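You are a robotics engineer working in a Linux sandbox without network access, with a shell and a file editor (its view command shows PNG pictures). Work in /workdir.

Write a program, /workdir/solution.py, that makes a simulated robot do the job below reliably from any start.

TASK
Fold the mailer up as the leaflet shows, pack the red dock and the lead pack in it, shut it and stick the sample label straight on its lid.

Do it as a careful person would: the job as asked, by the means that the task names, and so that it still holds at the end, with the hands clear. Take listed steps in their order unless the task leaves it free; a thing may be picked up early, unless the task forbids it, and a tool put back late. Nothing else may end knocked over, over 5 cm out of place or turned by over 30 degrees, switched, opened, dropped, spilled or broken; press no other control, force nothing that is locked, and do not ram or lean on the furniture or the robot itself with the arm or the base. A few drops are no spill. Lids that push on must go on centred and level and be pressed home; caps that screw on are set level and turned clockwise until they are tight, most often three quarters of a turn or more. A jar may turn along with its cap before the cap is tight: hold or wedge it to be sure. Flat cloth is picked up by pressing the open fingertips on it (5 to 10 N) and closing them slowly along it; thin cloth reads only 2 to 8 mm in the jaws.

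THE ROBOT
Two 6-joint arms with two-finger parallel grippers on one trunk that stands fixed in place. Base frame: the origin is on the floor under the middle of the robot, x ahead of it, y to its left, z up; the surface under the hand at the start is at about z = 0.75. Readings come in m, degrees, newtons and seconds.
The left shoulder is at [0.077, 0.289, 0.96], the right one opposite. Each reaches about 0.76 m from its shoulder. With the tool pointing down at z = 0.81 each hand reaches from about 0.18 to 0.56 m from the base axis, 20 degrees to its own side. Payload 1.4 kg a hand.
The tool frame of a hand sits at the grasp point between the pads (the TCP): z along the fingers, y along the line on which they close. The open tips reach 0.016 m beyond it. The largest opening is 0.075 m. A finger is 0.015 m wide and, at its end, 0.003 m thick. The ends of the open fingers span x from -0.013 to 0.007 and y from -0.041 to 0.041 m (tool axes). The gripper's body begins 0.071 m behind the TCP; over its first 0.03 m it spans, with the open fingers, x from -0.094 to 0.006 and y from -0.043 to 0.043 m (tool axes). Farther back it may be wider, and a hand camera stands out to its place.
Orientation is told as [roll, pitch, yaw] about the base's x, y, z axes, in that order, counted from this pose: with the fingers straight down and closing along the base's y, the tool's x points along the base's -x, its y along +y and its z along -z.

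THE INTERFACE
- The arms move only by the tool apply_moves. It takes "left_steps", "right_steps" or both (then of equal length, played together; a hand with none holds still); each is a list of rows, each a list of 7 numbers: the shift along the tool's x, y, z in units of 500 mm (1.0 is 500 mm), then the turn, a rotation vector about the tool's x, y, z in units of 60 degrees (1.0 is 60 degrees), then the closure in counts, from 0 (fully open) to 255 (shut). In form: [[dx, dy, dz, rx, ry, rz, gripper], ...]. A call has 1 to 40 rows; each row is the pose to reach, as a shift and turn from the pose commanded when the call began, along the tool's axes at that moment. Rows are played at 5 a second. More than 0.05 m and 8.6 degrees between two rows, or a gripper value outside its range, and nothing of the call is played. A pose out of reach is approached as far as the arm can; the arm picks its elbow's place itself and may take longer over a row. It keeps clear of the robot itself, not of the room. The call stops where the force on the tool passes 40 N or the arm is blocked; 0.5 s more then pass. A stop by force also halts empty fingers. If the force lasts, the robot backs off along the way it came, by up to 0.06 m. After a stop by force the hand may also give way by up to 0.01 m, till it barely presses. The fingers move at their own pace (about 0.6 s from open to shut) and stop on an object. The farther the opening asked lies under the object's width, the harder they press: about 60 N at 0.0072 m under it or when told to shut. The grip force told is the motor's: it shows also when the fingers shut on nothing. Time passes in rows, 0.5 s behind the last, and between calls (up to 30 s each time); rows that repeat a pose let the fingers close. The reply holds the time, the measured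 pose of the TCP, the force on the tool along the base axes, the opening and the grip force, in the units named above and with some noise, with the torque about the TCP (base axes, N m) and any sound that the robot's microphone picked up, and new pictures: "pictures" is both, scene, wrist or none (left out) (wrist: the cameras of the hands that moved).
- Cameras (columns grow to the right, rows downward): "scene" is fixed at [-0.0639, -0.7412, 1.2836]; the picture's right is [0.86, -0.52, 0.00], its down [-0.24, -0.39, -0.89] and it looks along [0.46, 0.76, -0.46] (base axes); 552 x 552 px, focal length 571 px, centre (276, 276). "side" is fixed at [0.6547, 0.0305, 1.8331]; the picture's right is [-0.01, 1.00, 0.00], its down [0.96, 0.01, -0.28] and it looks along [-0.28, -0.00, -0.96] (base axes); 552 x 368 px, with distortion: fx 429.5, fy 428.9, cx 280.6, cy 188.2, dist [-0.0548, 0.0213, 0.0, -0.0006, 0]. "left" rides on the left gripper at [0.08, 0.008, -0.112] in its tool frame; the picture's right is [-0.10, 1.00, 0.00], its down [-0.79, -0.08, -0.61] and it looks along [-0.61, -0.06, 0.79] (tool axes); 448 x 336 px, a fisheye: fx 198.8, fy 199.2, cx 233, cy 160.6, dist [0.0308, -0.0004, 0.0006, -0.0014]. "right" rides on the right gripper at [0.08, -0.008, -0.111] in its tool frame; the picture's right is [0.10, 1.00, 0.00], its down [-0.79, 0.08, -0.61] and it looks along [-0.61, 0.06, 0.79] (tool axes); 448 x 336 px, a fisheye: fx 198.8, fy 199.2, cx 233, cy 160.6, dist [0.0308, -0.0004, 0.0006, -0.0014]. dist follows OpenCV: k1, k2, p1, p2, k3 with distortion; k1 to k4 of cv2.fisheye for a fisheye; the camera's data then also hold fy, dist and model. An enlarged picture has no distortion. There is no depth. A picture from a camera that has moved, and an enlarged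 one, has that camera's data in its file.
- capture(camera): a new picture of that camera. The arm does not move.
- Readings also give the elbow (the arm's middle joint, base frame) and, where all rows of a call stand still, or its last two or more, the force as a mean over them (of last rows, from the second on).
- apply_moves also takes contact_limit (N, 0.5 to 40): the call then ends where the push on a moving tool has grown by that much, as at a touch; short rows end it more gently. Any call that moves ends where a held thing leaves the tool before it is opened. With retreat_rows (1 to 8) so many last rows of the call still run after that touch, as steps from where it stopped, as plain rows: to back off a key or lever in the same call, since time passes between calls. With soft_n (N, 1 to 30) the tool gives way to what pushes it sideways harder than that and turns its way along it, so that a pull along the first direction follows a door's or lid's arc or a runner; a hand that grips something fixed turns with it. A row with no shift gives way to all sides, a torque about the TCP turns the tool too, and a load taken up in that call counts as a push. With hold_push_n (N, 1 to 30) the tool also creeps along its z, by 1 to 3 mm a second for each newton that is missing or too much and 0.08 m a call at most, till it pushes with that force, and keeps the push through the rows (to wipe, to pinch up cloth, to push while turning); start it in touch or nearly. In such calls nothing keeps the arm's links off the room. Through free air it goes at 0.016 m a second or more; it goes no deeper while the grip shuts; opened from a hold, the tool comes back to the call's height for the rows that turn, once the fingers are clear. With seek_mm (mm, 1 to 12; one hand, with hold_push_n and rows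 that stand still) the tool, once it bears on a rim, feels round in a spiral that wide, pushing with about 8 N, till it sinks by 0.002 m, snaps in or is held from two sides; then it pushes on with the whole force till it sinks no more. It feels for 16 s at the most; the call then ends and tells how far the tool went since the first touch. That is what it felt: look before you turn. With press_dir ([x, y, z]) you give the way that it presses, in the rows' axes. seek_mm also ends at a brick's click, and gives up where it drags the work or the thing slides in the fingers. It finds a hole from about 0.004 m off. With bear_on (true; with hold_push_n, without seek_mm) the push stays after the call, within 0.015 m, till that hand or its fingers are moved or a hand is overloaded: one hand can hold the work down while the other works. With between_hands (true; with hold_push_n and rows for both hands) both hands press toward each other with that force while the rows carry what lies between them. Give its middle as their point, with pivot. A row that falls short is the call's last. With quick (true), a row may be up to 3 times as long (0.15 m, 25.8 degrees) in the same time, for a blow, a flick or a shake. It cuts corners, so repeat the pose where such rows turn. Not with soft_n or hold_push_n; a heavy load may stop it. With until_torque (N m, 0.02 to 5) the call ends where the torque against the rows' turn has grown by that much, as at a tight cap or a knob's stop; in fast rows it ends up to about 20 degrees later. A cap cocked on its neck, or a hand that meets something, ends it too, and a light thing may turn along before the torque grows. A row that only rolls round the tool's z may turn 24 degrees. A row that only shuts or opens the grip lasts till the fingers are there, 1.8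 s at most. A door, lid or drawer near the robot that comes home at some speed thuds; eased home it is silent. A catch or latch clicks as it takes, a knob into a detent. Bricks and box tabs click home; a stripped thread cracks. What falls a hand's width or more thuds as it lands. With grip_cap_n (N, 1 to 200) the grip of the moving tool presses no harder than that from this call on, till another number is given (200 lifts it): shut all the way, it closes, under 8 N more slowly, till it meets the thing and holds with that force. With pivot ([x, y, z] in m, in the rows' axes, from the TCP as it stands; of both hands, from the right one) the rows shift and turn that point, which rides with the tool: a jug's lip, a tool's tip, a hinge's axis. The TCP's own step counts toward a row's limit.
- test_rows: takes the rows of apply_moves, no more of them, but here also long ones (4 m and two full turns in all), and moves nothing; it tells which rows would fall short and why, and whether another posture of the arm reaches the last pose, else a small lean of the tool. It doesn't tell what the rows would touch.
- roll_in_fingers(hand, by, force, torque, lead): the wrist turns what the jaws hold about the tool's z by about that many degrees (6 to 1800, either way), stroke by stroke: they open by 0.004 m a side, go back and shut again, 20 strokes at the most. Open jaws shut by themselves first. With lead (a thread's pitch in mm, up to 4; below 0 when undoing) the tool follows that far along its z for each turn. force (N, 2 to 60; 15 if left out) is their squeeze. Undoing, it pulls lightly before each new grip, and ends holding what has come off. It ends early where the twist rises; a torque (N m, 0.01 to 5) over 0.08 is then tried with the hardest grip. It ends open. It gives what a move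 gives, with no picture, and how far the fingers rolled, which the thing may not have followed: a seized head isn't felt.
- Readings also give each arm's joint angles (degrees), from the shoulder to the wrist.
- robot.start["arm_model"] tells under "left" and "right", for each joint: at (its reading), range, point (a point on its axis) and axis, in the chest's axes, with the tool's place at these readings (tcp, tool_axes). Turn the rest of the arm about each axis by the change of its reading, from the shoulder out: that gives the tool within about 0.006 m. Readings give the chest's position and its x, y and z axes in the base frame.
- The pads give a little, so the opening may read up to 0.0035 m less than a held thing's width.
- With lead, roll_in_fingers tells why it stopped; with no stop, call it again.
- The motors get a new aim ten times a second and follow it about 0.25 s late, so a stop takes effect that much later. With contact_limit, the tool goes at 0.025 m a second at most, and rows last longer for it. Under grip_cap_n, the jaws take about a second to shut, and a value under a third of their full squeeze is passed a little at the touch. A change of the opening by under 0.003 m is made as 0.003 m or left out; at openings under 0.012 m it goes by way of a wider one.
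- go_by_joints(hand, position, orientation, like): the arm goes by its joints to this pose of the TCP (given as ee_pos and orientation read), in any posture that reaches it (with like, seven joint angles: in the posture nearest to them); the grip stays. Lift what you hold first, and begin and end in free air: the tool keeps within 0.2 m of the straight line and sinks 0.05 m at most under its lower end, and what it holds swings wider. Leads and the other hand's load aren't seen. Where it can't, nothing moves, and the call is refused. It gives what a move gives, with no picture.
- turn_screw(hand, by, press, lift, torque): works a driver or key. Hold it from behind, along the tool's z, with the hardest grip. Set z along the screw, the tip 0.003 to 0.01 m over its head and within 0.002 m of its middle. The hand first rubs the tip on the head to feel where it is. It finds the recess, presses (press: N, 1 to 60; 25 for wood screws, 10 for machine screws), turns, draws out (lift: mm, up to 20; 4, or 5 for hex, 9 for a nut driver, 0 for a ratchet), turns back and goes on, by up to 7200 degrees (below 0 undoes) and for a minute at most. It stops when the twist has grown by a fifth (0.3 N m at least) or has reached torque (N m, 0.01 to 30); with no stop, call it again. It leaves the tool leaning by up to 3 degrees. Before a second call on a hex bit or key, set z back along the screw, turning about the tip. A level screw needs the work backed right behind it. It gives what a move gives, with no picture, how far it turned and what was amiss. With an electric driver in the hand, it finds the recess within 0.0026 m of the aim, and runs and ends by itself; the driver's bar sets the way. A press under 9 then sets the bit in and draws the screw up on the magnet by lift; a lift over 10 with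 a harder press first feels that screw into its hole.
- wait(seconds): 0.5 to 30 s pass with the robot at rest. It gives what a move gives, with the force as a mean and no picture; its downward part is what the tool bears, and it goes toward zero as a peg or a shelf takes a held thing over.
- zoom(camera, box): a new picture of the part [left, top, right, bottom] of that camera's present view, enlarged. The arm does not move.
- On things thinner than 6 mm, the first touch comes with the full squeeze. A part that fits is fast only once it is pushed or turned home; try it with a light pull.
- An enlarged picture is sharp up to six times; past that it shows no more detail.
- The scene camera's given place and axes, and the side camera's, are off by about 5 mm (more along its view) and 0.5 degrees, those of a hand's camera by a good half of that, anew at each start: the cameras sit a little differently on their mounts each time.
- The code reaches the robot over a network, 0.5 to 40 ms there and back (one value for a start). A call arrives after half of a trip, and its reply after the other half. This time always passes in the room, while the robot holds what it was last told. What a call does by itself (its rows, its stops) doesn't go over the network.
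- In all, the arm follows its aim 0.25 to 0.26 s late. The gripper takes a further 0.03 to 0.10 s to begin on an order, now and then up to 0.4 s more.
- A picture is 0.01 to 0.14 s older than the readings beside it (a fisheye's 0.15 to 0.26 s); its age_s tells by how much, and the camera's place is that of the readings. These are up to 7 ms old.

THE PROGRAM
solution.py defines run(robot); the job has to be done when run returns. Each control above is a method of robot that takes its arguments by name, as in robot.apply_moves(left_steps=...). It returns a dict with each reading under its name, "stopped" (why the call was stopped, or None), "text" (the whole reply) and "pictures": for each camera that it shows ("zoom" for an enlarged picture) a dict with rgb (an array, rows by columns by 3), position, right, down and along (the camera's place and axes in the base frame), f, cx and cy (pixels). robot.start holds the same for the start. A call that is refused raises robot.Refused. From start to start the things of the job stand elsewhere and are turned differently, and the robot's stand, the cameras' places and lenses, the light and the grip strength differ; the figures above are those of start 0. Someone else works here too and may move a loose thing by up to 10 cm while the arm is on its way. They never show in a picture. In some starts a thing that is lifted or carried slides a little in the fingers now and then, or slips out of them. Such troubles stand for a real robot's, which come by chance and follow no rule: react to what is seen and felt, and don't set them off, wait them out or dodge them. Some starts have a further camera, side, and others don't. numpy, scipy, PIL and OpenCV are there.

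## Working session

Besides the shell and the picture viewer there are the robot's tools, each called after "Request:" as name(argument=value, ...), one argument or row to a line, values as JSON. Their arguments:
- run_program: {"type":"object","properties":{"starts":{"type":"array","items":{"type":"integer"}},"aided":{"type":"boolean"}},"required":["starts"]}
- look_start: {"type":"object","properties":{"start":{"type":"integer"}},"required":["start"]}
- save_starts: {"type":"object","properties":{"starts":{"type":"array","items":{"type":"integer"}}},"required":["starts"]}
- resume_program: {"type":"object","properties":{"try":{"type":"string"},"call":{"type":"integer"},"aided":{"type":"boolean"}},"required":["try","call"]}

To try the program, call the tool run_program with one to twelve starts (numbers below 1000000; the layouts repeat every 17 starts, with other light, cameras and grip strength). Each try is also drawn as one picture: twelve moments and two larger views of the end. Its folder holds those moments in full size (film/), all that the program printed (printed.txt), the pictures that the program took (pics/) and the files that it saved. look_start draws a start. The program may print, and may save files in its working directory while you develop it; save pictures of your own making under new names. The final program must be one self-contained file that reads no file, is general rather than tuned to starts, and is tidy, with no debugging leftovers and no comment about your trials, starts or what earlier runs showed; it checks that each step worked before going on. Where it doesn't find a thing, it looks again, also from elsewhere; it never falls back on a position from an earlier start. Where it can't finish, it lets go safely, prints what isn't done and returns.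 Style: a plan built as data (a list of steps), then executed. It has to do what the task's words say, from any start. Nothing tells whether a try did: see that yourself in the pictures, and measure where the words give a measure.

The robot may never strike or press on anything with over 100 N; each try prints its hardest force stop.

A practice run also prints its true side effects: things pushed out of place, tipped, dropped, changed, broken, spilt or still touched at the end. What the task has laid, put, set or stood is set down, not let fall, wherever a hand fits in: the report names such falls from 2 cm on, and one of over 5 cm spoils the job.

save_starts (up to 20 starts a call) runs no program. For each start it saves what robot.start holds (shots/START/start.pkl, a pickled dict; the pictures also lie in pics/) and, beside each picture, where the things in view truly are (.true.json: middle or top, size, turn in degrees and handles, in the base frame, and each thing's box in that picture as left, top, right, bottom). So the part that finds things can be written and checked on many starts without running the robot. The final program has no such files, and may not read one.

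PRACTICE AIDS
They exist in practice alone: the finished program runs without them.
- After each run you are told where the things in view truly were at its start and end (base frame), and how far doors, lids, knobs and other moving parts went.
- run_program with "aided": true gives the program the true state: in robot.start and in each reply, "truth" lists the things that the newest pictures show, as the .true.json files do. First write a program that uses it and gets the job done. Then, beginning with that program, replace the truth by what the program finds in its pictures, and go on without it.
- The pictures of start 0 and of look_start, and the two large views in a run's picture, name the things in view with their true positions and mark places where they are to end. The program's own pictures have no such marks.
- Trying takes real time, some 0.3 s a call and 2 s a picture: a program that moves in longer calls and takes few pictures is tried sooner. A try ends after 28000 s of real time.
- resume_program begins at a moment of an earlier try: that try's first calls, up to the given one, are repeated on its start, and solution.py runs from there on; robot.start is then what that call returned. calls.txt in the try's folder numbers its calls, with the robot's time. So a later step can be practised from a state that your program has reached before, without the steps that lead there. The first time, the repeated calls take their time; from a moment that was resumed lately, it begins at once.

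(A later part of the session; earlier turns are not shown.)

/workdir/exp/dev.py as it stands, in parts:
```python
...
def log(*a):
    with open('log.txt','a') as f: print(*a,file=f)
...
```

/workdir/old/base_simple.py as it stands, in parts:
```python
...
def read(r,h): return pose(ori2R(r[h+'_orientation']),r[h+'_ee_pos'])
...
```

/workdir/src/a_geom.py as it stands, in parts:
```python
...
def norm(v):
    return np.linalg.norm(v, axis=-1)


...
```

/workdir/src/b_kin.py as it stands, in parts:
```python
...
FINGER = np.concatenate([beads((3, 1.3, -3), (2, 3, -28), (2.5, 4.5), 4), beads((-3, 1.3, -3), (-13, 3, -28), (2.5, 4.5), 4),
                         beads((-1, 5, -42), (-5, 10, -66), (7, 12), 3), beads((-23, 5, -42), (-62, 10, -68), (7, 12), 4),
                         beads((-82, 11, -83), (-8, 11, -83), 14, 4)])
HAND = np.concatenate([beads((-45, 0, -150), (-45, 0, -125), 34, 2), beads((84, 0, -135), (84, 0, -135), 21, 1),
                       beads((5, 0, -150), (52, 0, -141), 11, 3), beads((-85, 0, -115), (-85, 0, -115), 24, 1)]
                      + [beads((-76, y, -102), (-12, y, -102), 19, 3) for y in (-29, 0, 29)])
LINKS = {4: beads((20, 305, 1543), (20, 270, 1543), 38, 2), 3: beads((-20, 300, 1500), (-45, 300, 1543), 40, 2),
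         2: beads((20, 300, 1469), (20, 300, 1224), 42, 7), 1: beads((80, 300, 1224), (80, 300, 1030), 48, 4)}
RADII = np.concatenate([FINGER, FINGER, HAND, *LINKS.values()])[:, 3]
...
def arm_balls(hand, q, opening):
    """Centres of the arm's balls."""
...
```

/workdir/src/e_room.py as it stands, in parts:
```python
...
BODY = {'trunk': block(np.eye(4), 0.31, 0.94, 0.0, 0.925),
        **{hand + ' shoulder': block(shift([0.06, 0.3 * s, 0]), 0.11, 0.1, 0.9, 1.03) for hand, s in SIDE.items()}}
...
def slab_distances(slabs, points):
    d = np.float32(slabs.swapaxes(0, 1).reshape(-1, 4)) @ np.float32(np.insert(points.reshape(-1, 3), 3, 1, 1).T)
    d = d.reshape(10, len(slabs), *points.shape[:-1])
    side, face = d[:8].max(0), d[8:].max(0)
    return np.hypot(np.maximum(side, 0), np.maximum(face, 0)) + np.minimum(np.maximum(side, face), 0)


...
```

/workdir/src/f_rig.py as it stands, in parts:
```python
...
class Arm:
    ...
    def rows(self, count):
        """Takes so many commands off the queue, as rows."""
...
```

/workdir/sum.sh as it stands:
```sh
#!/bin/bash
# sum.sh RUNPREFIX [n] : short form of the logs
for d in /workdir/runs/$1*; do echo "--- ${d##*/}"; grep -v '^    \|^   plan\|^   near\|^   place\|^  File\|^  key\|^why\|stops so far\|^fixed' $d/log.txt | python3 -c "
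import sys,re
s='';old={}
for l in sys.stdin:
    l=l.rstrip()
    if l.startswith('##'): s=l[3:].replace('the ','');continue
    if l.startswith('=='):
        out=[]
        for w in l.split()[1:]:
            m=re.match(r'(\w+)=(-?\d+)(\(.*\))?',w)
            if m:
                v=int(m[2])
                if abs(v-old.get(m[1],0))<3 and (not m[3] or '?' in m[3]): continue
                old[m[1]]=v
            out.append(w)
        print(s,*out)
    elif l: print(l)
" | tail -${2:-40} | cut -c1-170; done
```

```bash
cd /workdir && cat src/b_kin.py; cat exp/lib.py | head -40; grep -c "robot's body" runs/0[67]*/log.txt | grep -v ':0'
```

```text
# ---------------------------------------------------------------- arm model
# A hand's pose has the tool's axes and its origin between the fingertips.
SIDE = {'left': 1, 'right': -1}
JOINT_RANGE = np.radians([[-148, 173], [-88, 118], [22, 175], [-88, 88], [2, 178], [-118, 118]])
FRICTION = np.radians([0.35, 1.1, 0.65, 0.68, 0.8, 0.65])     # how far a joint trails its command
BACKLASH = np.radians([0.19, 0.05, 0.06, 0.1, 0.12, 0.14])
STIFFNESS = np.array([80.0, 80, 80, 10, 10, 10])              # N m per radian
SAG = np.radians([0, 0.1, 0.22, 0.2, 0.5, 0])                 # per N m of gravity load
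TIP = shift(mm(1, 0, 16))                                     # from the TCP
OPEN, SHUT = 0.075, 0.0


def arm_chain(s):
    points = np.array([[.06, .3 * s, .9191], [.08, .3 * s, .96], [.08, .3 * s, 1.224],
                       [.02, .3 * s, 1.469], [.02, .3 * s, 1.543], [.02, .3 * s, 1.543]])
    axes = np.array([-s * EZ, EY, EY, EY, -s * EX, EY])
    return points, axes, pose([[1, 0, 0], [0, 0, -s], [0, s, 0]], [.064, .1337 * s, 1.543]) @ TIP


CHAIN = {hand: arm_chain(s) for hand, s in SIDE.items()}


def link_moves(hand, q):
    """How each link has moved from its place in the stretched arm."""
    points, axes, _ = CHAIN[hand]
    T = turn_about(points, axes, np.degrees(q))
    for j in range(1, 6):
        T[..., j, :, :] = T[..., j - 1, :, :] @ T[..., j, :, :]
    return T


def fk(hand, q):
    return link_moves(hand, q)[..., 5, :, :] @ CHAIN[hand][2]


def ik(hand, T):
    """Joint angles for poses of the hand; out of reach, the elbow passes its range."""
    s, x, z = SIDE[hand], T[..., :3, 0], T[..., :3, 2]
    wrist = T[..., :3, 3] - 0.045 * x - 0.1823 * z - [0.06, 0.3 * s, 0.96]
    heading = np.arctan2(wrist[..., 1], wrist[..., 0])
    ahead = np.stack([np.cos(heading), np.sin(heading), 0 * heading], -1)
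    pitch = np.arctan2((z * ahead).sum(-1), z[..., 2]) % (2 * np.pi)
    x0 = ahead * np.cos(pitch)[..., None] - EZ * np.sin(pitch)[..., None]
    r, h = norm(wrist[..., :2]) - 0.02 - 0.074 * np.sin(pitch), wrist[..., 2] - 0.074 * np.cos(pitch)
    upper, fore = 0.264, np.hypot(0.06, 0.245)
    c = (r * r + h * h - upper ** 2 - fore ** 2) / (2 * upper * fore)
    bend = np.arccos(np.clip(c, -1, 1)) - np.maximum(c - 1, 0)
    q2, q3 = np.arctan2(r, h) - np.arctan2(fore * np.sin(bend), upper + fore * np.cos(bend)), bend + np.arctan2(0.06, 0.245)
    return np.stack([-s * heading, q2, q3, pitch - q2 - q3, np.arccos(np.clip(-s * np.cross(ahead, z)[..., 2], -1, 1)),
                     np.arctan2(-s * (x * np.cross(z, x0)).sum(-1), (x * x0).sum(-1))], -1)


def joint_margin(q):
    """Degrees left to the nearest joint stop."""
    return np.degrees(np.minimum(q - JOINT_RANGE[:, 0], JOINT_RANGE[:, 1] - q).min(-1))


def joint_lines(hand, q):
    T, (points, axes, tool) = link_moves(hand, q), CHAIN[hand]
    return turned(T[..., :3, :3], points) + T[..., :3, 3], turned(T[..., :3, :3], axes), T[..., 5, :, :] @ tool


def gravity_load(hand, q):
    P, A, T = joint_lines(hand, q)
    masses = [(P[..., 1:3, :].mean(-2), 1.2, 2), (P[..., 2:4, :].mean(-2), 1.0, 3),
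              (P[..., 4, :] + 0.04 * SIDE[hand] * A[..., 4, :], 0.4, 4), (apply(T, mm(-45, 0, -126)), 0.9, 6)]
    return sum(9.81 * mass * np.cross(centre[..., None, :] - P, A)[..., 2] * (np.arange(6) < n) for centre, mass, n in masses)


def wrench(push):
    """A force, with no torque unless it comes with one."""
    return np.concatenate([push, np.zeros(np.shape(push))], -1)[..., :6]


def give(hand, q, push):
    """How far each joint's command must lead for the fingertips to push with that force (and torque)."""
    P, A, T = joint_lines(hand, q)
    return turned(np.concatenate([np.cross(A, T[..., None, :3, 3] - P), A], -1), wrench(push)) / STIFFNESS


def beads(a, b, radius, n):
    """A row of balls from a to b: x, y, z and radius, given in mm."""
    return np.linspace([*a, np.ravel(radius)[0]], [*b, np.ravel(radius)[-1]], n) / 1000


# The arm as balls: one finger and the hand in the hand's axes, the links as in the stretched left arm.
FINGER = np.concatenate([beads((3, 1.3, -3), (2, 3, -28), (2.5, 4.5), 4), beads((-3, 1.3, -3), (-13, 3, -28), (2.5, 4.5), 4),
                         beads((-1, 5, -42), (-5, 10, -66), (7, 12), 3), beads((-23, 5, -42), (-62, 10, -68), (7, 12), 4),
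                         beads((-82, 11, -83), (-8, 11, -83), 14, 4)])
HAND = np.concatenate([beads((-45, 0, -150), (-45, 0, -125), 34, 2), beads((84, 0, -135), (84, 0, -135), 21, 1),
                       beads((5, 0, -150), (52, 0, -141), 11, 3), beads((-85, 0, -115), (-85, 0, -115), 24, 1)]
                      + [beads((-76, y, -102), (-12, y, -102), 19, 3) for y in (-29, 0, 29)])
LINKS = {4: beads((20, 305, 1543), (20, 270, 1543), 38, 2), 3: beads((-20, 300, 1500), (-45, 300, 1543), 40, 2),
         2: beads((20, 300, 1469), (20, 300, 1224), 42, 7), 1: beads((80, 300, 1224), (80, 300, 1030), 48, 4)}
RADII = np.concatenate([FINGER, FINGER, HAND, *LINKS.values()])[:, 3]
FROM_TIP = np.r_[-FINGER[:, 2], -FINGER[:, 2], -HAND[:, 2], np.full(sum(map(len, LINKS.values())), 0.2)]


def arm_balls(hand, q, opening):
    """Centres of the arm's balls."""
    T = link_moves(hand, q)
    finger = FINGER[:, :3] + np.asarray(opening, float)[..., None, None] * EY / 2
    tool = T[..., 5, :, :] @ CHAIN[hand][2]
    return np.concatenate([apply(tool, finger), apply(tool, finger * [1, -1, 1]), apply(tool, HAND[:, :3])]
                          + [apply(T[..., j, :, :], balls[:, :3] * [1, SIDE[hand], 1]) for j, balls in LINKS.items()], -2)


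import glob,pickle,json,os,time,sys
for _f in sorted(glob.glob('/workdir/src/[a-x]_*.py')): exec(compile(open(_f).read(),_f,'exec'))
exec(open('/workdir/exp/dev.py').read())
def shot(i):
    s=pickle.load(open(f'/workdir/shots/{i}/start.pkl','rb'));T={}
    for f in glob.glob(f'/workdir/shots/{i}/pics/*.true.json'):
        for t in json.load(open(f))['things']: T[t['name']]=t
    return s,T
def load_dump(f):
    d=pickle.load(open(f,'rb'));views=[]
    for v in d['views']:
        V=View.__new__(View);V.__dict__=dict(v);V.smooth=cv2.GaussianBlur(V.rgb.astype(np.float32),(0,0),0.6);views.append(V)
    room=Room();room.__dict__.update(d['room']);return d,views,room
def overlay(V,M,folds,col=(0,255,0),k=2,im=None):
    im=cv2.resize(V.rgb,None,fx=k,fy=k,interpolation=cv2.INTER_CUBIC) if im is None else im
    for n,T in panel_poses(M,folds).items():
        o=PANELS[n][3];P=resample(np.r_[o,o[:1]],[6]*len(o));uv=(V.project(apply(T,P))+.5)*k-.5
        cv2.polylines(im,[np.int32(np.clip(uv,-3000,3000)*8)],True,col,1,cv2.LINE_AA,3)
    return im
def tile(ims,cols,name='a',h=None):
    h=h or ims[0].shape[0];ims=[cv2.resize(i,(i.shape[1]*h//i.shape[0],h),interpolation=cv2.INTER_AREA) for i in ims]
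    rows=[np.hstack(ims[k:k+cols]) for k in range(0,len(ims),cols)];w=max(r.shape[1] for r in rows)
    save('/workdir/v/'+name,np.vstack([np.pad(r,((0,0),(0,w-r.shape[1]),(0,0))) for r in rows]))
def pic(f):
    d=json.load(open(f[:-4]+'.json'));d['rgb']=cv2.imread(f)[...,::-1];return View(d)
def cal_clues(run,side=False):
    A=pickle.load(open('/workdir/runs/%s/auto.pkl'%run,'rb'));last=min(n for n in A if pickle.loads(A[n])[4]['M'] is not None)
    class R: start=shot(3)[0];Refused=Exception
    end,_=restore(R,'%s@%d'%(run,last));out=[]
    for f in sorted(glob.glob('/workdir/runs/%s/pics/*.png'%run)):
        n,cam=os.path.basename(f)[:-4].split('_');n=int(n)
        if 0<n<last and cam!='zoom' and (side or cam!='side'):
            rig,_=restore(R,'%s@%d'%(run,max(k for k in A if k<=n)));V=pic(f)
            for h,a in rig.arms.items(): a.offset,a.mount=end.arms[h].offset,end.arms[h].mount
            if cam in SIDE: a=rig.arms[cam];V.T=a.pose@a.mount@inv(a.told)@V.told
            else: V.T=end.fixed[cam].T
            out.append(clues_of(rig,V))
    return end,out
runs/060_start8/log.txt:1
runs/061_start8/log.txt:1
runs/062_start25/log.txt:1
runs/064_start44/log.txt:2
runs/074_start36/log.txt:1
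runs/074_start37/log.txt:4
runs/074_start39/log.txt:1
runs/074_start43/log.txt:2
runs/074_start44/log.txt:11
runs/074_start45/log.txt:1
```

```bash
cd /workdir && grep -n -A28 "roll in the right wall" runs/074_start37/log.txt | head -34 | cut -c1-150; grep -n -A22 "roll in the right wall" runs/074_start36/log.txt | head -40 | cut -c1-150
```

```text
216:## roll in the right wall
217-   plan right 1 0.39 [0. 0. 0.] 0.5 [-0.3  0.7  0.3 -1.  -0.7]
218-   near 0.68 [-0.6 -2.5 -1. ] [ 0.4 -0.3 -0.2]
219-     4 @371 [-4. -3. -3.] [0. 0.] 10/10/44 [4, 12, 48] 91/88 w 0 0
220-     5 @372 [-2. -1. -0.] [-0.4 -0.4] 30/9/40 [24, 12, 48] 91/88 w 0 0
221-     6 @373 [-2.  2.  0.] [-0.5 -0.4] 55/8/38 [48, 12, 48] 91/88 w 0 0
222-     7 @374 [1. 3. 2.] [-0.2 -0.6] 76/8/38 [68, 12, 48] 91/88 w 46 46
223-     8 @375 [3. 5. 3.] [ 0.2 -0.5] 90/10/44 [83, 12, 54] 91/88 w 52 54
224-     9 @376 [3. 5. 3.] [ 0.8 -0.3] 90/15/71 [85, 12, 74] 91/88 w 52 53
225-     10 @377 [4. 2. 3.] [-0.] 90/14/97 [87, 12, 92] 91/88 w 44 44
226-     11 @378 [6. 4. 0.] [0.7] 90/12/119 [90, 12, 110] 91/88 w 30 32
227-     12 @379 [7. 3. 2.] [0.8] 90/10/140 [90, 17, 125] 91/88 w 24 24
228-     13 @380 [ 7.  1. -0.] [1.3] 90/29/136 [90, 35, 125] 91/88 w 17 17
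229-   ! 381 stopped in row 2 (right hand): the held thing left the tool; the commanded pose is now the measured one
230-     14 @382 [ 4. -2. -1.] [1.3] 90/46/128 [90, 49, 125] 91/88 w 11 11
231-     15 @383 [ 1. -2. -1.] [] 90/49/129 [90, 90, 90] 91/88 w 11 12
232-     16 @384 [ 1. -1. -0.] [] 90/54/125 [90, 90, 90] 91/88 w 11 12
233-   ! 385 heard: click
234-     17 @385 [4. 0. 4.] [] 90/91/89 [90, 90, 90] 91/88 w 11 12
235-   ! 386 right hand out of reach, approached as far as the arm can: row 2 (row 2: the arm would meet the robot's body; short by 0.012 m and 2.0 de
236-TROUBLE a move fell short: out of reach
237-== @395 t642 q0.69/1 back=90 BEL=90 BER=86(89) front=90 FEL=90 FER=82(90) IL=90 IR=130(90) lid=-56 OL=90 OR=89 TL=90 TR=-6(90) WL=42 M 360 -12 4
238:## roll in the right wall
239-   plan right 2 0.51 [0. 0. 0.] 0.57 [-0.4  0.7  0.4 -1.7 -1.6]
240-   near 0.62 [ 0.  -1.5  0.4] [ 0.1 -0.4  0. ]
241-     2 @401 [6. 2. 4.] [0.] 90/90/90 [89, 12, 120] 91/88 w 32 32
242-     3 @402 [ 0. -3.  1.] [0.9] 90/90/90 [89, 12, 120] 91/88 w 26 26
243-     4 @403 [5. 2. 6.] [1.1] 90/89/90 [88, 12, 120] 91/88 w 29 30
244-     5 @404 [7. 5. 7.] [2.4] 90/89/90 [90, 12, 120] 91/88 w 26 27
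245-     6 @405 [7. 4. 4.] [3.9] 90/89/91 [90, 17, 125] 91/88 w 23 24
246-     7 @406 [4. 2. 0.] [4.8] 90/88/91 [90, 35, 125] 91/88 w 17 17
247-     8 @407 [-3. -1. -4.] [4.9] 90/88/92 [90, 49, 125] 91/88 w 11 11
248-     9 @408 [-2.  0. -1.] [] 90/88/93 [90, 90, 90] 91/88 w 11 12
249-     10 @409 [-0.  0.  2.] [] 90/87/94 [90, 90, 90] 91/88 w 11 12
223:## roll in the right wall
224-   plan right 1 0.4 [ 0.1 -0.   0. ] 0.51 [-0.3  0.5  0.3  0.  -0.8]
225-   near 0.67 [ 0.1  2.  -1.9] [0.6 0.1 0.1]
226-     4 @387 [-2.  1. -1.] [0. 0.] 7/16/39 [4, 12, 48] 91/88 w 0 0
227-     5 @388 [ 1. -1. -2.] [ 0.3 -0.6] 31/12/33 [24, 12, 48] 91/88 w 0 0
228-     6 @389 [1. 1. 1.] [ 0.2 -1. ] 58/9/28 [48, 12, 48] 91/88 w 0 0
229-     7 @390 [ 1. -0.  3.] [ 0.3 -0.7] 81/9/26 [68, 12, 48] 91/88 w 46 46
230-     8 @391 [4. 7. 5.] [-0.   0.5] 90/15/37 [83, 12, 54] 91/88 w 54 54
231-     9 @392 [1. 2. 1.] [0.7 1.5] 90/39/41 [85, 12, 74] 91/88 w 54 53
232-     10 @393 [2. 1. 1.] [1.6] 90/62/42 [87, 12, 92] 91/88 w 44 44
233-     11 @394 [ 3.  0. -0.] [1.8] 90/83/42 [90, 12, 110] 91/88 w 32 32
234-     12 @395 [ 4.  1. -1.] [1.7] 90/103/47 [90, 17, 125] 91/88 w 23 24
235-     13 @396 [ 6. -1. -5.] [1.5] 90/102/60 [90, 35, 125] 91/88 w 16 17
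236-     14 @397 [  7.  -7. -12.] [0.2] 90/102/62 [90, 49, 125] 91/88 w 16 11
237-     15 @398 [  6.  -9. -15.] [] 90/101/63 [90, 90, 90] 91/88 w 15 12
238-   ! 399 stops so far: 1, the hardest at 45 N
239-   ! 399 stopped in row 3 (right hand): the force on the tool passed its limit at 45 N (the readings are from after the stop); the commanded pose 
240-   ! 400 stops so far: 1, the hardest at 45 N
241-   ! 401 stops so far: 1, the hardest at 45 N
242-TROUBLE a move fell short: stopped in row 3 (right hand): the force on the tool passed its limit at 45 N (the readings are from after the stop); t
243-   ! 402 stops so far: 1, the hardest at 45 N
244-   ! 403 stops so far: 1, the hardest at 45 N
245-   ! 404 stops so far: 1, the hardest at 45 N
--
248:## roll in the right wall
249-   plan right 1 0.42 [0. 0. 0.] 0.56 [-0.5  0.5  0.6 -0.2 -1.8]
250-   ! 409 stops so far: 1, the hardest at 45 N
251-   near 0.63 [-4.  -2.  -0.7] [ 0.1 -0.1 -0.6]
252-   ! 411 stops so far: 1, the hardest at 45 N
253-   ! 412 stops so far: 1, the hardest at 45 N
254-   ! 413 stops so far: 1, the hardest at 45 N
255-     2 @413 [  4.  -8. -19.] [0.] 90/58/39 [95, 12, 110] 91/88 w 33 33
256-   ! 414 stops so far: 1, the hardest at 45 N
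257-     3 @414 [  5.   2. -18.] [-4.7] 90/58/39 [95, 12, 110] 91/88 w 26 28
258-   ! 415 stops so far: 1, the hardest at 45 N
259-     4 @415 [  9.  -1. -17.] [-5.] 90/58/39 [88, 12, 110] 91/88 w 34 35
260-   ! 416 stops so far: 1, the hardest at 45 N
261-     5 @416 [ 12.   3. -18.] [-5.] 90/58/39 [90, 12, 110] 91/88 w 31 32
262-   ! 417 stops so far: 2, the hardest at 45 N
263-   ! 417 stopped in row 2 (right hand): the force on the tool passed its limit at 45 N (the readings are from after the stop); the commanded pose 
```

```bash
cd /workdir && cat > exp/t_self.py <<'E'
exec(open('/workdir/exp/lib.py').read())
names=['F%d'%i for i in range(len(FINGER))]*2+['H%d'%i for i in range(len(HAND))]+['L%d.%d'%(j,i) for j,b in LINKS.items() for i in range(len(b))]
for run in sorted(glob.glob('/workdir/runs/074_start*'))+['/workdir/runs/062_start25']:
    ev={int(l.split()[1]):l.strip()[-75:] for l in open(run+'/log.txt') if "robot's body" in l}
    A=pickle.load(open(run+'/auto.pkl','rb'));rows=[]
    for n in sorted(A):
        _,arms,*_=pickle.loads(A[n])
        B={h:arm_balls(h,a['command'],a['sent_opening']) for h,a in arms.items()}
        Q={h:arm_balls(h,a['q'],a['width']) for h,a in arms.items()}
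        out=[]
        for L,R in((B['left'],B['right']),(B['left'],Q['right']),(Q['left'],B['right'])):
            d=norm(L[:,None]-R)-RADII[:,None]-RADII;i,j=np.unravel_index(d.argmin(),d.shape);out.append((round(d.min()*1e3),names[i],names[j]))
        tr=[]
        for h in B:
            d=slab_distances(np.array(list(BODY.values())),B[h][:-4]).min(0)-RADII[:-4];tr.append((round(d.min()*1e3),names[d.argmin()],(B[h][d.argmin()]*1e3).round()))
        rows.append((n,out,min(tr,key=lambda t:t[0])))
    print(run[-11:])
    for n,out,tr in rows:
        if n in ev: print('  EV',n,out,tr,ev[n][-34:])
    rest=[r for r in rows if r[0] not in ev and r[0]-1 not in ev and r[0]-2 not in ev]
    print('   ok arm',[ (r[0],)+r[1][0] for r in sorted(rest,key=lambda r:r[1][0][0])[:2]],'trunk',[(r[0],)+r[2] for r in sorted(rest,key=lambda r:r[2][0])[:1]])
E
python3 exp/t_self.py
```

```text
074_start34
   ok arm [(400, 4, 'L3.1', 'L3.1'), (463, 15, 'L3.0', 'L3.1')] trunk [(382, 9, 'H2', array([185., 185., 795.]))]
074_start35
   ok arm [(229, 21, 'H2', 'L3.1'), (230, 21, 'H2', 'L3.1')] trunk [(530, 19, 'H2', array([ 195., -290.,  839.]))]
074_start36
  EV 440 [(44, 'L3.1', 'L3.1'), (23, 'L3.0', 'L3.1'), (37, 'H8', 'L3.1')] (2, 'H2', array([ 178., -198.,  801.]))  short by 0.003 m and 1.0 degrees)
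   ok arm [(443, 14, 'H7', 'L3.1'), (435, 17, 'L3.1', 'H13')] trunk [(244, 7, 'H2', array([ 183., -204.,  880.]))]
074_start37
  EV 386 [(62, 'L3.1', 'L3.1'), (27, 'L3.0', 'L3.1'), (44, 'H8', 'L3.1')] (-5, 'H2', array([ 171., -136.,  789.]))  short by 0.012 m and 2.0 degrees)
  EV 411 [(58, 'L3.1', 'L3.1'), (37, 'L3.0', 'L3.1'), (46, 'H8', 'L3.1')] (0, 'H2', array([ 176., -158.,  792.]))  short by 0.012 m and 2.0 degrees)
  EV 435 [(63, 'L3.1', 'L3.1'), (42, 'L3.0', 'L3.1'), (50, 'H8', 'L3.1')] (-4, 'H2', array([ 172., -156.,  792.])) ; short by 0.02 m and 4.0 degrees)
  EV 460 [(60, 'L3.1', 'L3.1'), (34, 'L3.0', 'L3.1'), (47, 'H8', 'L3.1')] (-8, 'H2', array([ 168., -155.,  792.]))  short by 0.009 m and 2.0 degrees)
   ok arm [(407, 18, 'L3.1', 'H13'), (456, 19, 'L3.1', 'H13')] trunk [(326, 5, 'H2', array([181., 152., 790.]))]
074_start38
   ok arm [(223, 21, 'H2', 'L3.1'), (224, 21, 'H2', 'L3.1')] trunk [(321, 15, 'H2', array([191., 170., 793.]))]
074_start39
  EV 343 [(56, 'L3.1', 'L3.1'), (50, 'L3.1', 'H13'), (40, 'H7', 'L3.1')] (4, 'H2', array([180., 224., 799.]))  short by 0.004 m and 1.0 degrees)
   ok arm [(195, 21, 'H2', 'L3.1'), (196, 21, 'H2', 'L3.1')] trunk [(288, 6, 'H2', array([182., 225., 801.]))]
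074_start40
   ok arm [(360, 20, 'L3.1', 'L3.1'), (525, 24, 'F15', 'F4')] trunk [(57, 14, 'H2', array([190., 157., 802.]))]
074_start41
   ok arm [(365, 18, 'L3.0', 'L3.1'), (366, 18, 'L3.0', 'L3.1')] trunk [(321, 15, 'H2', array([191., 218., 797.]))]
074_start42
   ok arm [(342, 21, 'L3.1', 'L3.0'), (4, 26, 'L3.1', 'F15')] trunk [(9, 8, 'F10', array([175., -67., 891.]))]
074_start43
  EV 322 [(58, 'L3.1', 'L3.1'), (62, 'L3.1', 'H14'), (42, 'L3.1', 'L3.1')] (-1, 'H2', array([175., 176., 798.]))  short by 0.012 m and 2.0 degrees)
  EV 383 [(55, 'L3.1', 'L3.1'), (55, 'L3.1', 'H13'), (44, 'L3.1', 'L3.1')] (0, 'H2', array([176., 197., 799.]))  short by 0.009 m and 2.0 degrees)
   ok arm [(211, 17, 'L3.0', 'L3.1'), (213, 17, 'L3.0', 'L3.1')] trunk [(220, 13, 'H2', array([189., 188., 885.]))]
074_start44
  EV 43 [(101, 'H7', 'F10'), (97, 'H7', 'F10'), (92, 'H7', 'L3.1')] (-1, 'H2', array([175., 243., 836.]))  short by 0.009 m and 2.0 degrees)
  EV 63 [(84, 'H7', 'H2'), (88, 'H7', 'H2'), (72, 'H7', 'H2')] (-10, 'H2', array([166., 306., 792.]))  short by 0.006 m and 1.0 degrees)
  EV 89 [(99, 'H7', 'F10'), (98, 'H7', 'F10'), (95, 'F4', 'F0')] (-6, 'H2', array([170., 276., 813.]))  short by 0.003 m and 1.0 degrees)
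  EV 117 [(101, 'H7', 'F10'), (104, 'H7', 'F10'), (89, 'F0', 'F0')] (0, 'H2', array([176., 245., 830.])) ; short by 0.01 m and 2.0 degrees)
  EV 127 [(105, 'H7', 'F10'), (109, 'H8', 'F2'), (87, 'F0', 'F0')] (-4, 'H2', array([172., 251., 816.]))  short by 0.019 m and 4.0 degrees)
  EV 137 [(95, 'H7', 'F3'), (99, 'H7', 'F3'), (82, 'F4', 'F0')] (-22, 'H2', array([154., 280., 799.]))  short by 0.015 m and 3.0 degrees)
  EV 147 [(101, 'H7', 'F9'), (104, 'H7', 'F9'), (81, 'F4', 'F0')] (-4, 'H2', array([172., 273., 810.]))  short by 0.019 m and 4.0 degrees)
  EV 157 [(107, 'H7', 'F10'), (112, 'H7', 'F10'), (90, 'F0', 'F0')] (-2, 'H2', array([174., 264., 815.]))  short by 0.013 m and 3.0 degrees)
  EV 167 [(98, 'H7', 'F9'), (102, 'H7', 'F9'), (82, 'F4', 'F0')] (-2, 'H2', array([174., 284., 805.]))  short by 0.007 m and 2.0 degrees)
  EV 177 [(96, 'H7', 'F10'), (99, 'H7', 'F9'), (91, 'F0', 'F0')] (-7, 'H2', array([169., 263., 827.])) ; short by 0.02 m and 4.0 degrees)
  EV 187 [(97, 'H7', 'F8'), (101, 'H7', 'F3'), (89, 'F4', 'F0')] (-16, 'H2', array([160., 282., 809.]))  short by 0.008 m and 2.0 degrees)
   ok arm [(109, 18, 'H7', 'F1'), (19, 27, 'F17', 'L3.1')] trunk [(53, -4, 'H2', array([172., 302., 799.]))]
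074_start45
  EV 359 [(49, 'L3.1', 'L3.1'), (34, 'L3.1', 'H13'), (38, 'L3.1', 'L3.0')] (2, 'H2', array([178., 101., 803.]))  short by 0.009 m and 1.0 degrees)
   ok arm [(112, 31, 'F13', 'H13'), (113, 31, 'F13', 'H13')] trunk [(43, 4, 'H2', array([ 180., -234.,  808.]))]
062_start25
  EV 50 [(246, 'F0', 'F0'), (251, 'F0', 'F0'), (168, 'H7', 'F14')] (-14, 'H2', array([ 122., -298.,  998.]))  short by 0.011 m and 1.0 degrees)
   ok arm [(6, 15, 'L3.1', 'F13'), (4, 19, 'L3.1', 'F16')] trunk [(9, 4, 'F10', array([171., -65., 891.]))]
```

```bash
cd /workdir && cat > rolls.py <<'E'
import glob,re,sys
for run in sorted(sum((glob.glob('/workdir/runs/%s*'%p) for p in sys.argv[1:]),[])):
    txt=open(run+'/log.txt').read()
    for sec in re.split(r'^## ',txt,flags=re.M):
        if sec.startswith('roll in'):
            ks={}
            for m in re.finditer(r'^ +(\d+) @(\d+) \[(.*?)\] \[.*?\] (\S+) \[.*?\] (\S+) w (\d+)',sec,flags=re.M): ks.setdefault(int(m[1]),m)
            if not ks or min(ks)!=4: continue
            print(run[-11:].replace('_start',' '),sec[12],'@'+ks[4][2],*['%s'%ks[k][4].split('/',k>8)[-1] for k in(4,8,9,11,13,14,16,17,18) if k in ks],'|',ks[max(ks)][5],'miss',[int(float(v)) for v in ks[min(14,max(ks))][3].split()],'CLICK'*('click' in sec),'again'*('again' in sec),'STOP'*('its limit' in sec),'REACH'*('out of reach' in sec))
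E
python3 rolls.py 062 074
```

```text
062 19 r @368 14/10/38 90/12/41 24/55 22/105 30/135 45/129 54/126 91/89 91/89 | 88/88 miss [1, -2, 0] CLICK   
062 20 l @298 7/4/26 24/9/35 10/38 6/30 1/19 1/19 1/19 1/19 1/19 | 86/72 miss [-1, 7, -2]    
074 34 r @453 8/9/47 86/12/54 13/72 11/116 29/135 45/128 54/126 91/88 91/88 | 90/88 miss [0, 2, -3] CLICK   
074 35 r @390 10/12/43 90/14/44 18/65 15/115 28/136 46/128 54/126 91/90 91/90 | 88/88 miss [2, -2, 0] CLICK   
074 36 r @387 7/16/39 90/15/37 39/41 83/42 102/60 102/62 | 91/88 miss [7, -7, -12]   STOP 
074 37 r @371 10/10/44 90/10/44 15/71 12/119 29/136 46/128 54/125 91/89 | 91/88 miss [4, -2, -1] CLICK   REACH
074 38 r @360 13/7/44 84/11/56 13/75 11/116 27/136 45/129 54/126 89/92 91/90 | 88/88 miss [0, -1, -1] CLICK   
074 40 r @437 8/12/42 90/12/40 16/64 13/115 29/135 45/129 53/126 86/94 90/90 | 90/88 miss [2, -4, -3] CLICK   
074 41 r @355 9/12/43 90/12/40 23/62 21/105 25/137 45/129 53/127 91/90 91/90 | 90/88 miss [3, -2, 0] CLICK   
074 42 r @379 13/11/39 90/13/41 36/46 80/48 103/60 101/63 | 88/88 miss [10, -5, -12]   STOP 
074 43 l @308 9/13/41 90/15/41 35/47 72/61 69/98 68/108 65/115 66/114 | 90/80 miss [2, 2, 0]    REACH
074 45 l @345 6/12/49 90/12/48 15/71 13/120 39/127 47/126 | 86/79 miss [2, 3, -3]    REACH
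```

```bash
cd /workdir && grep -A8 "roll in the left wall" runs/074_start34/log.txt | head -12 | cut -c1-150
```

```text
## roll in the left wall
   plan left 0 0.07 [-1.9  0.8  0.9] 0.12 [ 0.6  0.8 -0.8 -0.1  1.2]
   near 0.82 [-4.2 -0.7 -0.8] [-0.4 -0.2  0.4]
     4 @367 [ -9.  -0. -10.] [0. 0.] 7/12/46 [4, 12, 48] 89/78 w 0 0
     5 @368 [-0. -1. -2.] [ 0.3 -1.8] 27/10/42 [24, 12, 48] 89/78 w 0 0
     6 @369 [ 2. -1.  3.] [ 0.4 -2.1] 52/10/42 [48, 12, 48] 89/78 w 0 0
     7 @370 [ 1. -0.  2.] [ 0.4 -1.5] 78/7/36 [68, 12, 48] 89/78 w 45 46
     8 @371 [ 4. -4.  6.] [ 0.3 -1. ] 90/13/45 [83, 12, 54] 89/78 w 54 54
     9 @372 [ 4. -5.  3.] [0.6 0.1] 90/19/68 [85, 12, 74] 89/78 w 54 53
```

```bash
cd /workdir && sed -i 's/if not ks or min(ks)!=4: continue/if 14 not in ks or 2 in ks and int(ks[2][2])<int(ks[14][2]): continue/' rolls.py && python3 rolls.py 062 074
```

```text
062 17 l @302 5/14/48 90/12/42 16/65 13/112 40/127 47/126 50/128 51/127 53/126 | 90/79 miss [4, 2, -2] CLICK again  
062 19 l @320 9/13/43 90/13/42 32/53 64/65 63/105 61/115 63/117 68/112 73/108 | 88/82 miss [3, -2, 0] CLICK again  
062 19 r @368 14/10/38 90/12/41 24/55 22/105 30/135 45/129 54/126 91/89 91/89 | 88/88 miss [1, -2, 0] CLICK   
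062 20 l @298 7/4/26 24/9/35 10/38 6/30 1/19 1/19 1/19 1/19 1/19 | 86/72 miss [-1, 7, -2]    
062 21 l @307 11/12/42 90/13/43 22/55 17/115 39/127 46/126 47/127 48/127 50/125 | 89/79 miss [2, 0, -3]   STOP 
062 23 l @337 12/13/38 90/14/37 27/51 48/76 45/121 52/123 52/122 54/120 56/119 | 88/78 miss [2, -3, -3] CLICK again  
062 26 l @349 12/12/39 95/11/35 18/49 13/109 42/121 52/122 51/123 53/119 54/119 | 77/66 miss [1, -2, -3]  again  
062 32 l @400 14/8/42 90/11/47 17/70 13/122 41/127 47/127 52/127 53/126 55/124 | 88/80 miss [2, -2, -1] CLICK again  
074 34 l @367 7/12/46 90/13/45 19/68 15/114 40/126 47/128 47/128 48/127 50/126 | 89/79 miss [4, 3, -4] CLICK again  
074 34 r @453 8/9/47 86/12/54 13/72 11/116 29/135 45/128 54/126 91/88 91/88 | 90/88 miss [0, 2, -3] CLICK   
074 35 l @324 10/10/44 90/11/45 15/68 10/122 38/130 46/127 54/126 63/117 65/115 | 87/81 miss [6, 4, 0] CLICK again  
074 35 r @390 10/12/43 90/14/44 18/65 15/115 28/136 46/128 54/126 91/90 91/90 | 88/88 miss [2, -2, 0] CLICK   
074 36 l @316 10/11/44 90/13/45 28/56 26/103 39/127 48/127 52/127 53/126 55/124 | 87/80 miss [7, 1, -4] CLICK again  
074 36 r @387 7/16/39 90/15/37 39/41 83/42 102/60 102/62 | 91/88 miss [7, -7, -12]   STOP 
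074 37 l @312 12/11/43 90/14/44 30/53 37/95 38/128 47/126 52/127 54/125 56/124 | 86/80 miss [3, 0, -2] CLICK again  
074 37 r @371 10/10/44 90/10/44 15/71 12/119 29/136 46/128 54/125 91/89 | 91/88 miss [4, -2, -1] CLICK   REACH
074 38 l @306 8/10/49 90/10/47 14/69 10/119 37/130 46/128 54/126 68/112 73/107 | 88/82 miss [4, 2, -2] CLICK again  
074 38 r @360 13/7/44 84/11/56 13/75 11/116 27/136 45/129 54/126 89/92 91/90 | 88/88 miss [0, -1, -1] CLICK   
074 39 l @272 7/13/44 91/12/41 23/62 19/113 41/126 49/125 52/127 53/126 54/125 | 85/67 miss [3, 3, 0]  again  
074 40 l @329 10/13/42 91/14/42 33/47 66/65 57/111 56/121 56/120 58/118 60/117 | 85/79 miss [2, 0, -1]  again  
074 40 r @437 8/12/42 90/12/40 16/64 13/115 29/135 45/129 53/126 86/94 90/90 | 90/88 miss [2, -4, -3] CLICK   
074 41 l @301 12/12/38 91/14/40 41/43 72/60 65/104 62/111 62/117 64/116 66/114 | 86/80 miss [2, 4, -1] CLICK again  
074 41 r @355 9/12/43 90/12/40 23/62 21/105 25/137 45/129 53/127 91/90 91/90 | 90/88 miss [3, -2, 0] CLICK   
074 42 l @332 13/7/47 79/12/62 12/82 10/119 36/130 44/126 54/126 64/116 69/111 | 85/81 miss [6, 4, -2] CLICK again  
074 42 r @379 13/11/39 90/13/41 36/46 80/48 103/60 101/63 | 88/88 miss [10, -5, -12]   STOP 
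074 43 l @308 9/13/41 90/15/41 35/47 72/61 69/98 68/108 65/115 66/114 | 90/80 miss [2, 2, 0]    REACH
074 45 l @345 6/12/49 90/12/48 15/71 13/120 39/127 47/126 | 86/79 miss [2, 3, -3]    REACH
```

```bash
cd /workdir && for s in 39 41; do grep -A13 "fold in the right back ear" runs/074_start$s/log.txt | cut -c1-130; done; grep -A12 "fold in the left back ear" runs/074_start39/log.txt | cut -c1-130;  cat film.py; ls runs/074_start39/f*_scene.png
```

```text
## fold in the right back ear
   plan right 0 0.0 [ 0.6 -0.8 -1.2  0.1 -0.1  0.9] 0.0 [-0.9 -0.2  0.   0.1  0.7]
   near 0.66 [-0.9 -2.6  3.7] [ 0.2 -0.2 -0.1]
     3 @161 [13.  6. 11.] [0.] 3 [7] 83/73 w 0 0
     4 @163 [ 8.  9. 14.] [-1.] 14 [27] 83/69 w 0 0
     5 @165 [ 2. 15. 15.] [-0.9] 21 [48] 83/64 w 0 0
     6 @167 [ 9. -4.  6.] [0.8] 74 [69] 83/47 w 0 0
     7 @169 [ 2. -1.  4.] [-0.] 90 [90] 83/54 w 0 0
     8 @171 [ 2. -0.  1.] [-0.2] 108 [110] 83/48 w 0 0
     9 @173 [3. 3. 2.] [-0.1] 124 [131] 83/48 w 0 0
     10 @175 [3. 3. 3.] [0.3] 140 [152] 83/43 w 0 0
     10 @177 [3. 2. 2.] [0.9] 141 [152] 83/41 w 0 0
== @185 t310 q0.77/1 back=47 BEL=86 BER=85 front=83 lid=-51(-95?) WR=44 M 386 117 4
## fold in the left front ear
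## fold in the right back ear
   plan right 0 0.01 [ 0.  -0.5 -1.3 -0.1 -0.1 -0.2] 0.12 [-0.7  0.4  0.1  0.3  0.4]
   near 0.57 [-0.8  0.3  1. ] [ 0.2  0.1 -0.1]
     3 @203 [6. 4. 8.] [0.] 11 [8] 84/74 w 0 0
     4 @205 [3. 5. 7.] [-0.4] 25 [29] 84/78 w 0 0
     5 @207 [ 5. -0.  3.] [-0.1] 52 [49] 84/72 w 0 0
     6 @209 [ 3. -0.  3.] [-0.5] 70 [70] 84/69 w 0 0
     7 @211 [-3. -1. -3.] [-0.6] 90 [90] 84/62 w 0 0
     8 @213 [-2. -1. -3.] [-0.6] 112 [111] 84/65 w 0 0
     9 @215 [2. 5. 1.] [-0.8] 123 [131] 84/68 w 0 0
     10 @217 [ 3.  6. -0.] [-0.2] 140 [152] 84/68 w 0 0
     10 @219 [1. 4. 1.] [0.6] 146 [152] 84/68 w 0 0
== @227 t373 q0.73/1 back=68 BEL=85 BER=89 front=84 lid=-55 WL=41 M 388 103 1
## fold in the left front ear
## fold in the left back ear
   plan left 0 0.0 [-0.4 -0.6  1.1 -0.3 -0.1 -0. ] 0.0 [ 0.3 -0.2  0.2  0.2 -0.4]
   near 0.68 [-0.4  0.3  1.1] [-0.4 -1.3  0.1]
     3 @143 [8. 0. 5.] [0.] 14 [7] 83/87 w 0 0
     4 @144 [ 4. -2.  2.] [-0.9] 29 [28] 83/89 w 0 0
     5 @145 [-2. -3.  1.] [-1.1] 44 [48] 83/86 w 0 0
     6 @146 [-2. -1. -1.] [-0.6] 67 [69] 83/83 w 0 0
     7 @147 [-2.  1. -2.] [-0.3] 92 [90] 83/80 w 0 0
     8 @148 [ 1. -2.  1.] [-0.5] 107 [111] 83/79 w 0 0
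     9 @149 [ 0. -2.  1.] [-0.2] 126 [131] 83/78 w 0 0
     10 @150 [ 2. -3.  2.] [0.1] 144 [152] 83/73 w 0 0
== @157 t274 q0.74/1 back=74 BEL=85 BER=-14 front=83 lid=-51(-95?) WR=46 M 386 118 4
## fold in the right back ear
"""film.py [run] first last [cols] [h] [pattern]"""
import sys,glob,os,cv2,numpy as np
a=sys.argv[1:]
run=sorted(glob.glob('/workdir/runs/'+a.pop(0)+'*'))[-1]
lo,hi=int(a[0]),int(a[1]);cols=int(a[2]) if len(a)>2 else 5;h=int(a[3]) if len(a)>3 else 300;pat=a[4] if len(a)>4 else ''
ims=[]
for f in sorted(glob.glob(run+'/f[0-9]*'+pat+'*.png')):
    n=int(os.path.basename(f)[1:].split('_')[0])
    if lo<=n<=hi:
        i=cv2.imread(f);i=cv2.resize(i,(i.shape[1]*h//i.shape[0],h),interpolation=cv2.INTER_AREA);cv2.putText(i,str(n),(4,16),0,0.55,(0,255,255),2);ims.append(i)
rows=[np.hstack(ims[k:k+cols]) for k in range(0,len(ims),cols)];w=max(r.shape[1] for r in rows)
cv2.imwrite('/workdir/v/a.png',np.vstack([np.pad(r,((0,0),(0,w-r.shape[1]),(0,0))) for r in rows]));print(len(ims))
runs/074_start39/f161_scene.png
runs/074_start39/f163_scene.png
runs/074_start39/f165_scene.png
runs/074_start39/f167_scene.png
runs/074_start39/f169_scene.png
runs/074_start39/f171_scene.png
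runs/074_start39/f173_scene.png
runs/074_start39/f175_scene.png
runs/074_start39/f177_scene.png
```

```bash
cd /workdir && ./sum.sh 074_start40 70 | head -46 | tail -30; ./sum.sh 074_start44 70 | head -16
```

```text
roll in right wall @460 t764 q0.75/1 FER=90 IR=90 OR=90 TR=90 M 435 64 4
bend tuck @472 t786 q0.72/1 M 373 66 -14
bend tuck @491 t831 q0.58/1 lid=90(-80?) tuck=90(147?) WL=90(32) WR=90(0) M 358 69 -14
TROUBLE there is no room for the right hand
place mailer @496 t840 q0.69/1 WL=90(32) WR=90(0) M 360 71 -14
TROUBLE there is no room for the right hand
place mailer @501 t850 q0.69/1 WL=90(32) WR=90(0) M 360 71 -14
   find pack 3.2
   close [ -1.8 -13.1] 14.0
   load 35.2 11.4
   load 35.2 11.2
pack pack @521 t880 q0.71/1 WL=90(32) WR=90(0) M 360 72 -14
   find pack 0.9
   inside pack [  5.7 -21.8] -178.7
   find dock 3.8
   find dock -0.2
   close [-10.  -33.4] 13.2
TROUBLE the dock is not where it was
pack dock @533 t895 q0.71/1 WL=90(32) M 376 80 3
   find pack 0.7
   inside pack [  8.3 -20.9] -179.4
   find dock 3.8
   find dock -0.1
   close [-0.3 -2. ] 1.2
   load 40.5 24.8
   load 40.5 25.5
pack dock @556 t929 q0.68/1 WL=90(31) WR=90(0) M 379 80 3
   find pack 0.8
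   inside pack [  4.9 -20.3] -179.5
   find dock 0.0
--- 074_start44
blank 0.84
cal 12 2 0.6595175300504025 [np.int64(0), np.int64(0)]
   find tray 2.2
   find pack 2.3
   find dock 0.8
   find label 2.4
   ! 43 left hand out of reach, approached as far as the arm can: row 24 (row 24: the arm would meet the robot's body; short by 0.009 m and 2.0 degrees)
TROUBLE a move fell short: out of reach
raise front wall @52 t82 q0.58/1 M 283 115 27
   ! 53 stopped in row 27 (left hand): the force on the tool passed its limit at 60 N (the readings are from after the stop); the commanded pose is now the measured one
TROUBLE a move fell short: stopped in row 27 (left hand): the force on the tool passed its limit at 60 N (the readings are from after the stop); the commanded pose is now
raise front wall @62 t100 q0.58/1 FEL=3(0) M 284 115 27
   ! 63 left hand out of reach, approached as far as the arm can: row 27 (row 27: the arm would meet the robot's body; short by 0.006 m and 1.0 degrees)
TROUBLE a move fell short: out of reach
raise front wall @72 t119 q0.60/1 FEL=3(0) M 283 114 27
```

```bash
cd /workdir && rm -f v/a.png; python3 film.py 074_start39 161 171 3 400 scene; grep -A16 "## bend the tuck" runs/074_start40/log.txt | tail -16| cut -c1-150
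```

```text
6
   plan right 0.28 [0.8]
   ! 473 stops so far: 1, the hardest at 40 N
   near 0.92 [0.8 0.  4.2] [ 0.5 -0.9 -0.3]
   ! 475 stops so far: 1, the hardest at 40 N
   ! 476 stops so far: 1, the hardest at 40 N
   ! 477 stops so far: 1, the hardest at 40 N
    feel [-1.4  0.4 -5. ]
   ! 478 stops so far: 1, the hardest at 40 N
     6 @478 [3. 3. 1.] [0.] 23/-61 [23, -57] 90/90 w 1 0
   ! 479 stops so far: 1, the hardest at 40 N
     7 @479 [1. 2. 3.] [-0.1] 49/-63 [46, -57] 90/91 w 1 0
   ! 480 stops so far: 1, the hardest at 40 N
     8 @480 [-0.  2.  3.] [-0.4] 75/-66 [69, -57] 90/91 w 1 0
   ! 481 stops so far: 1, the hardest at 40 N
     9 @481 [-1.  3.  4.] [-0.8] 100/-67 [92, -57] 90/91 w 1 0
   ! 482 stops so far: 1, the hardest at 40 N
```

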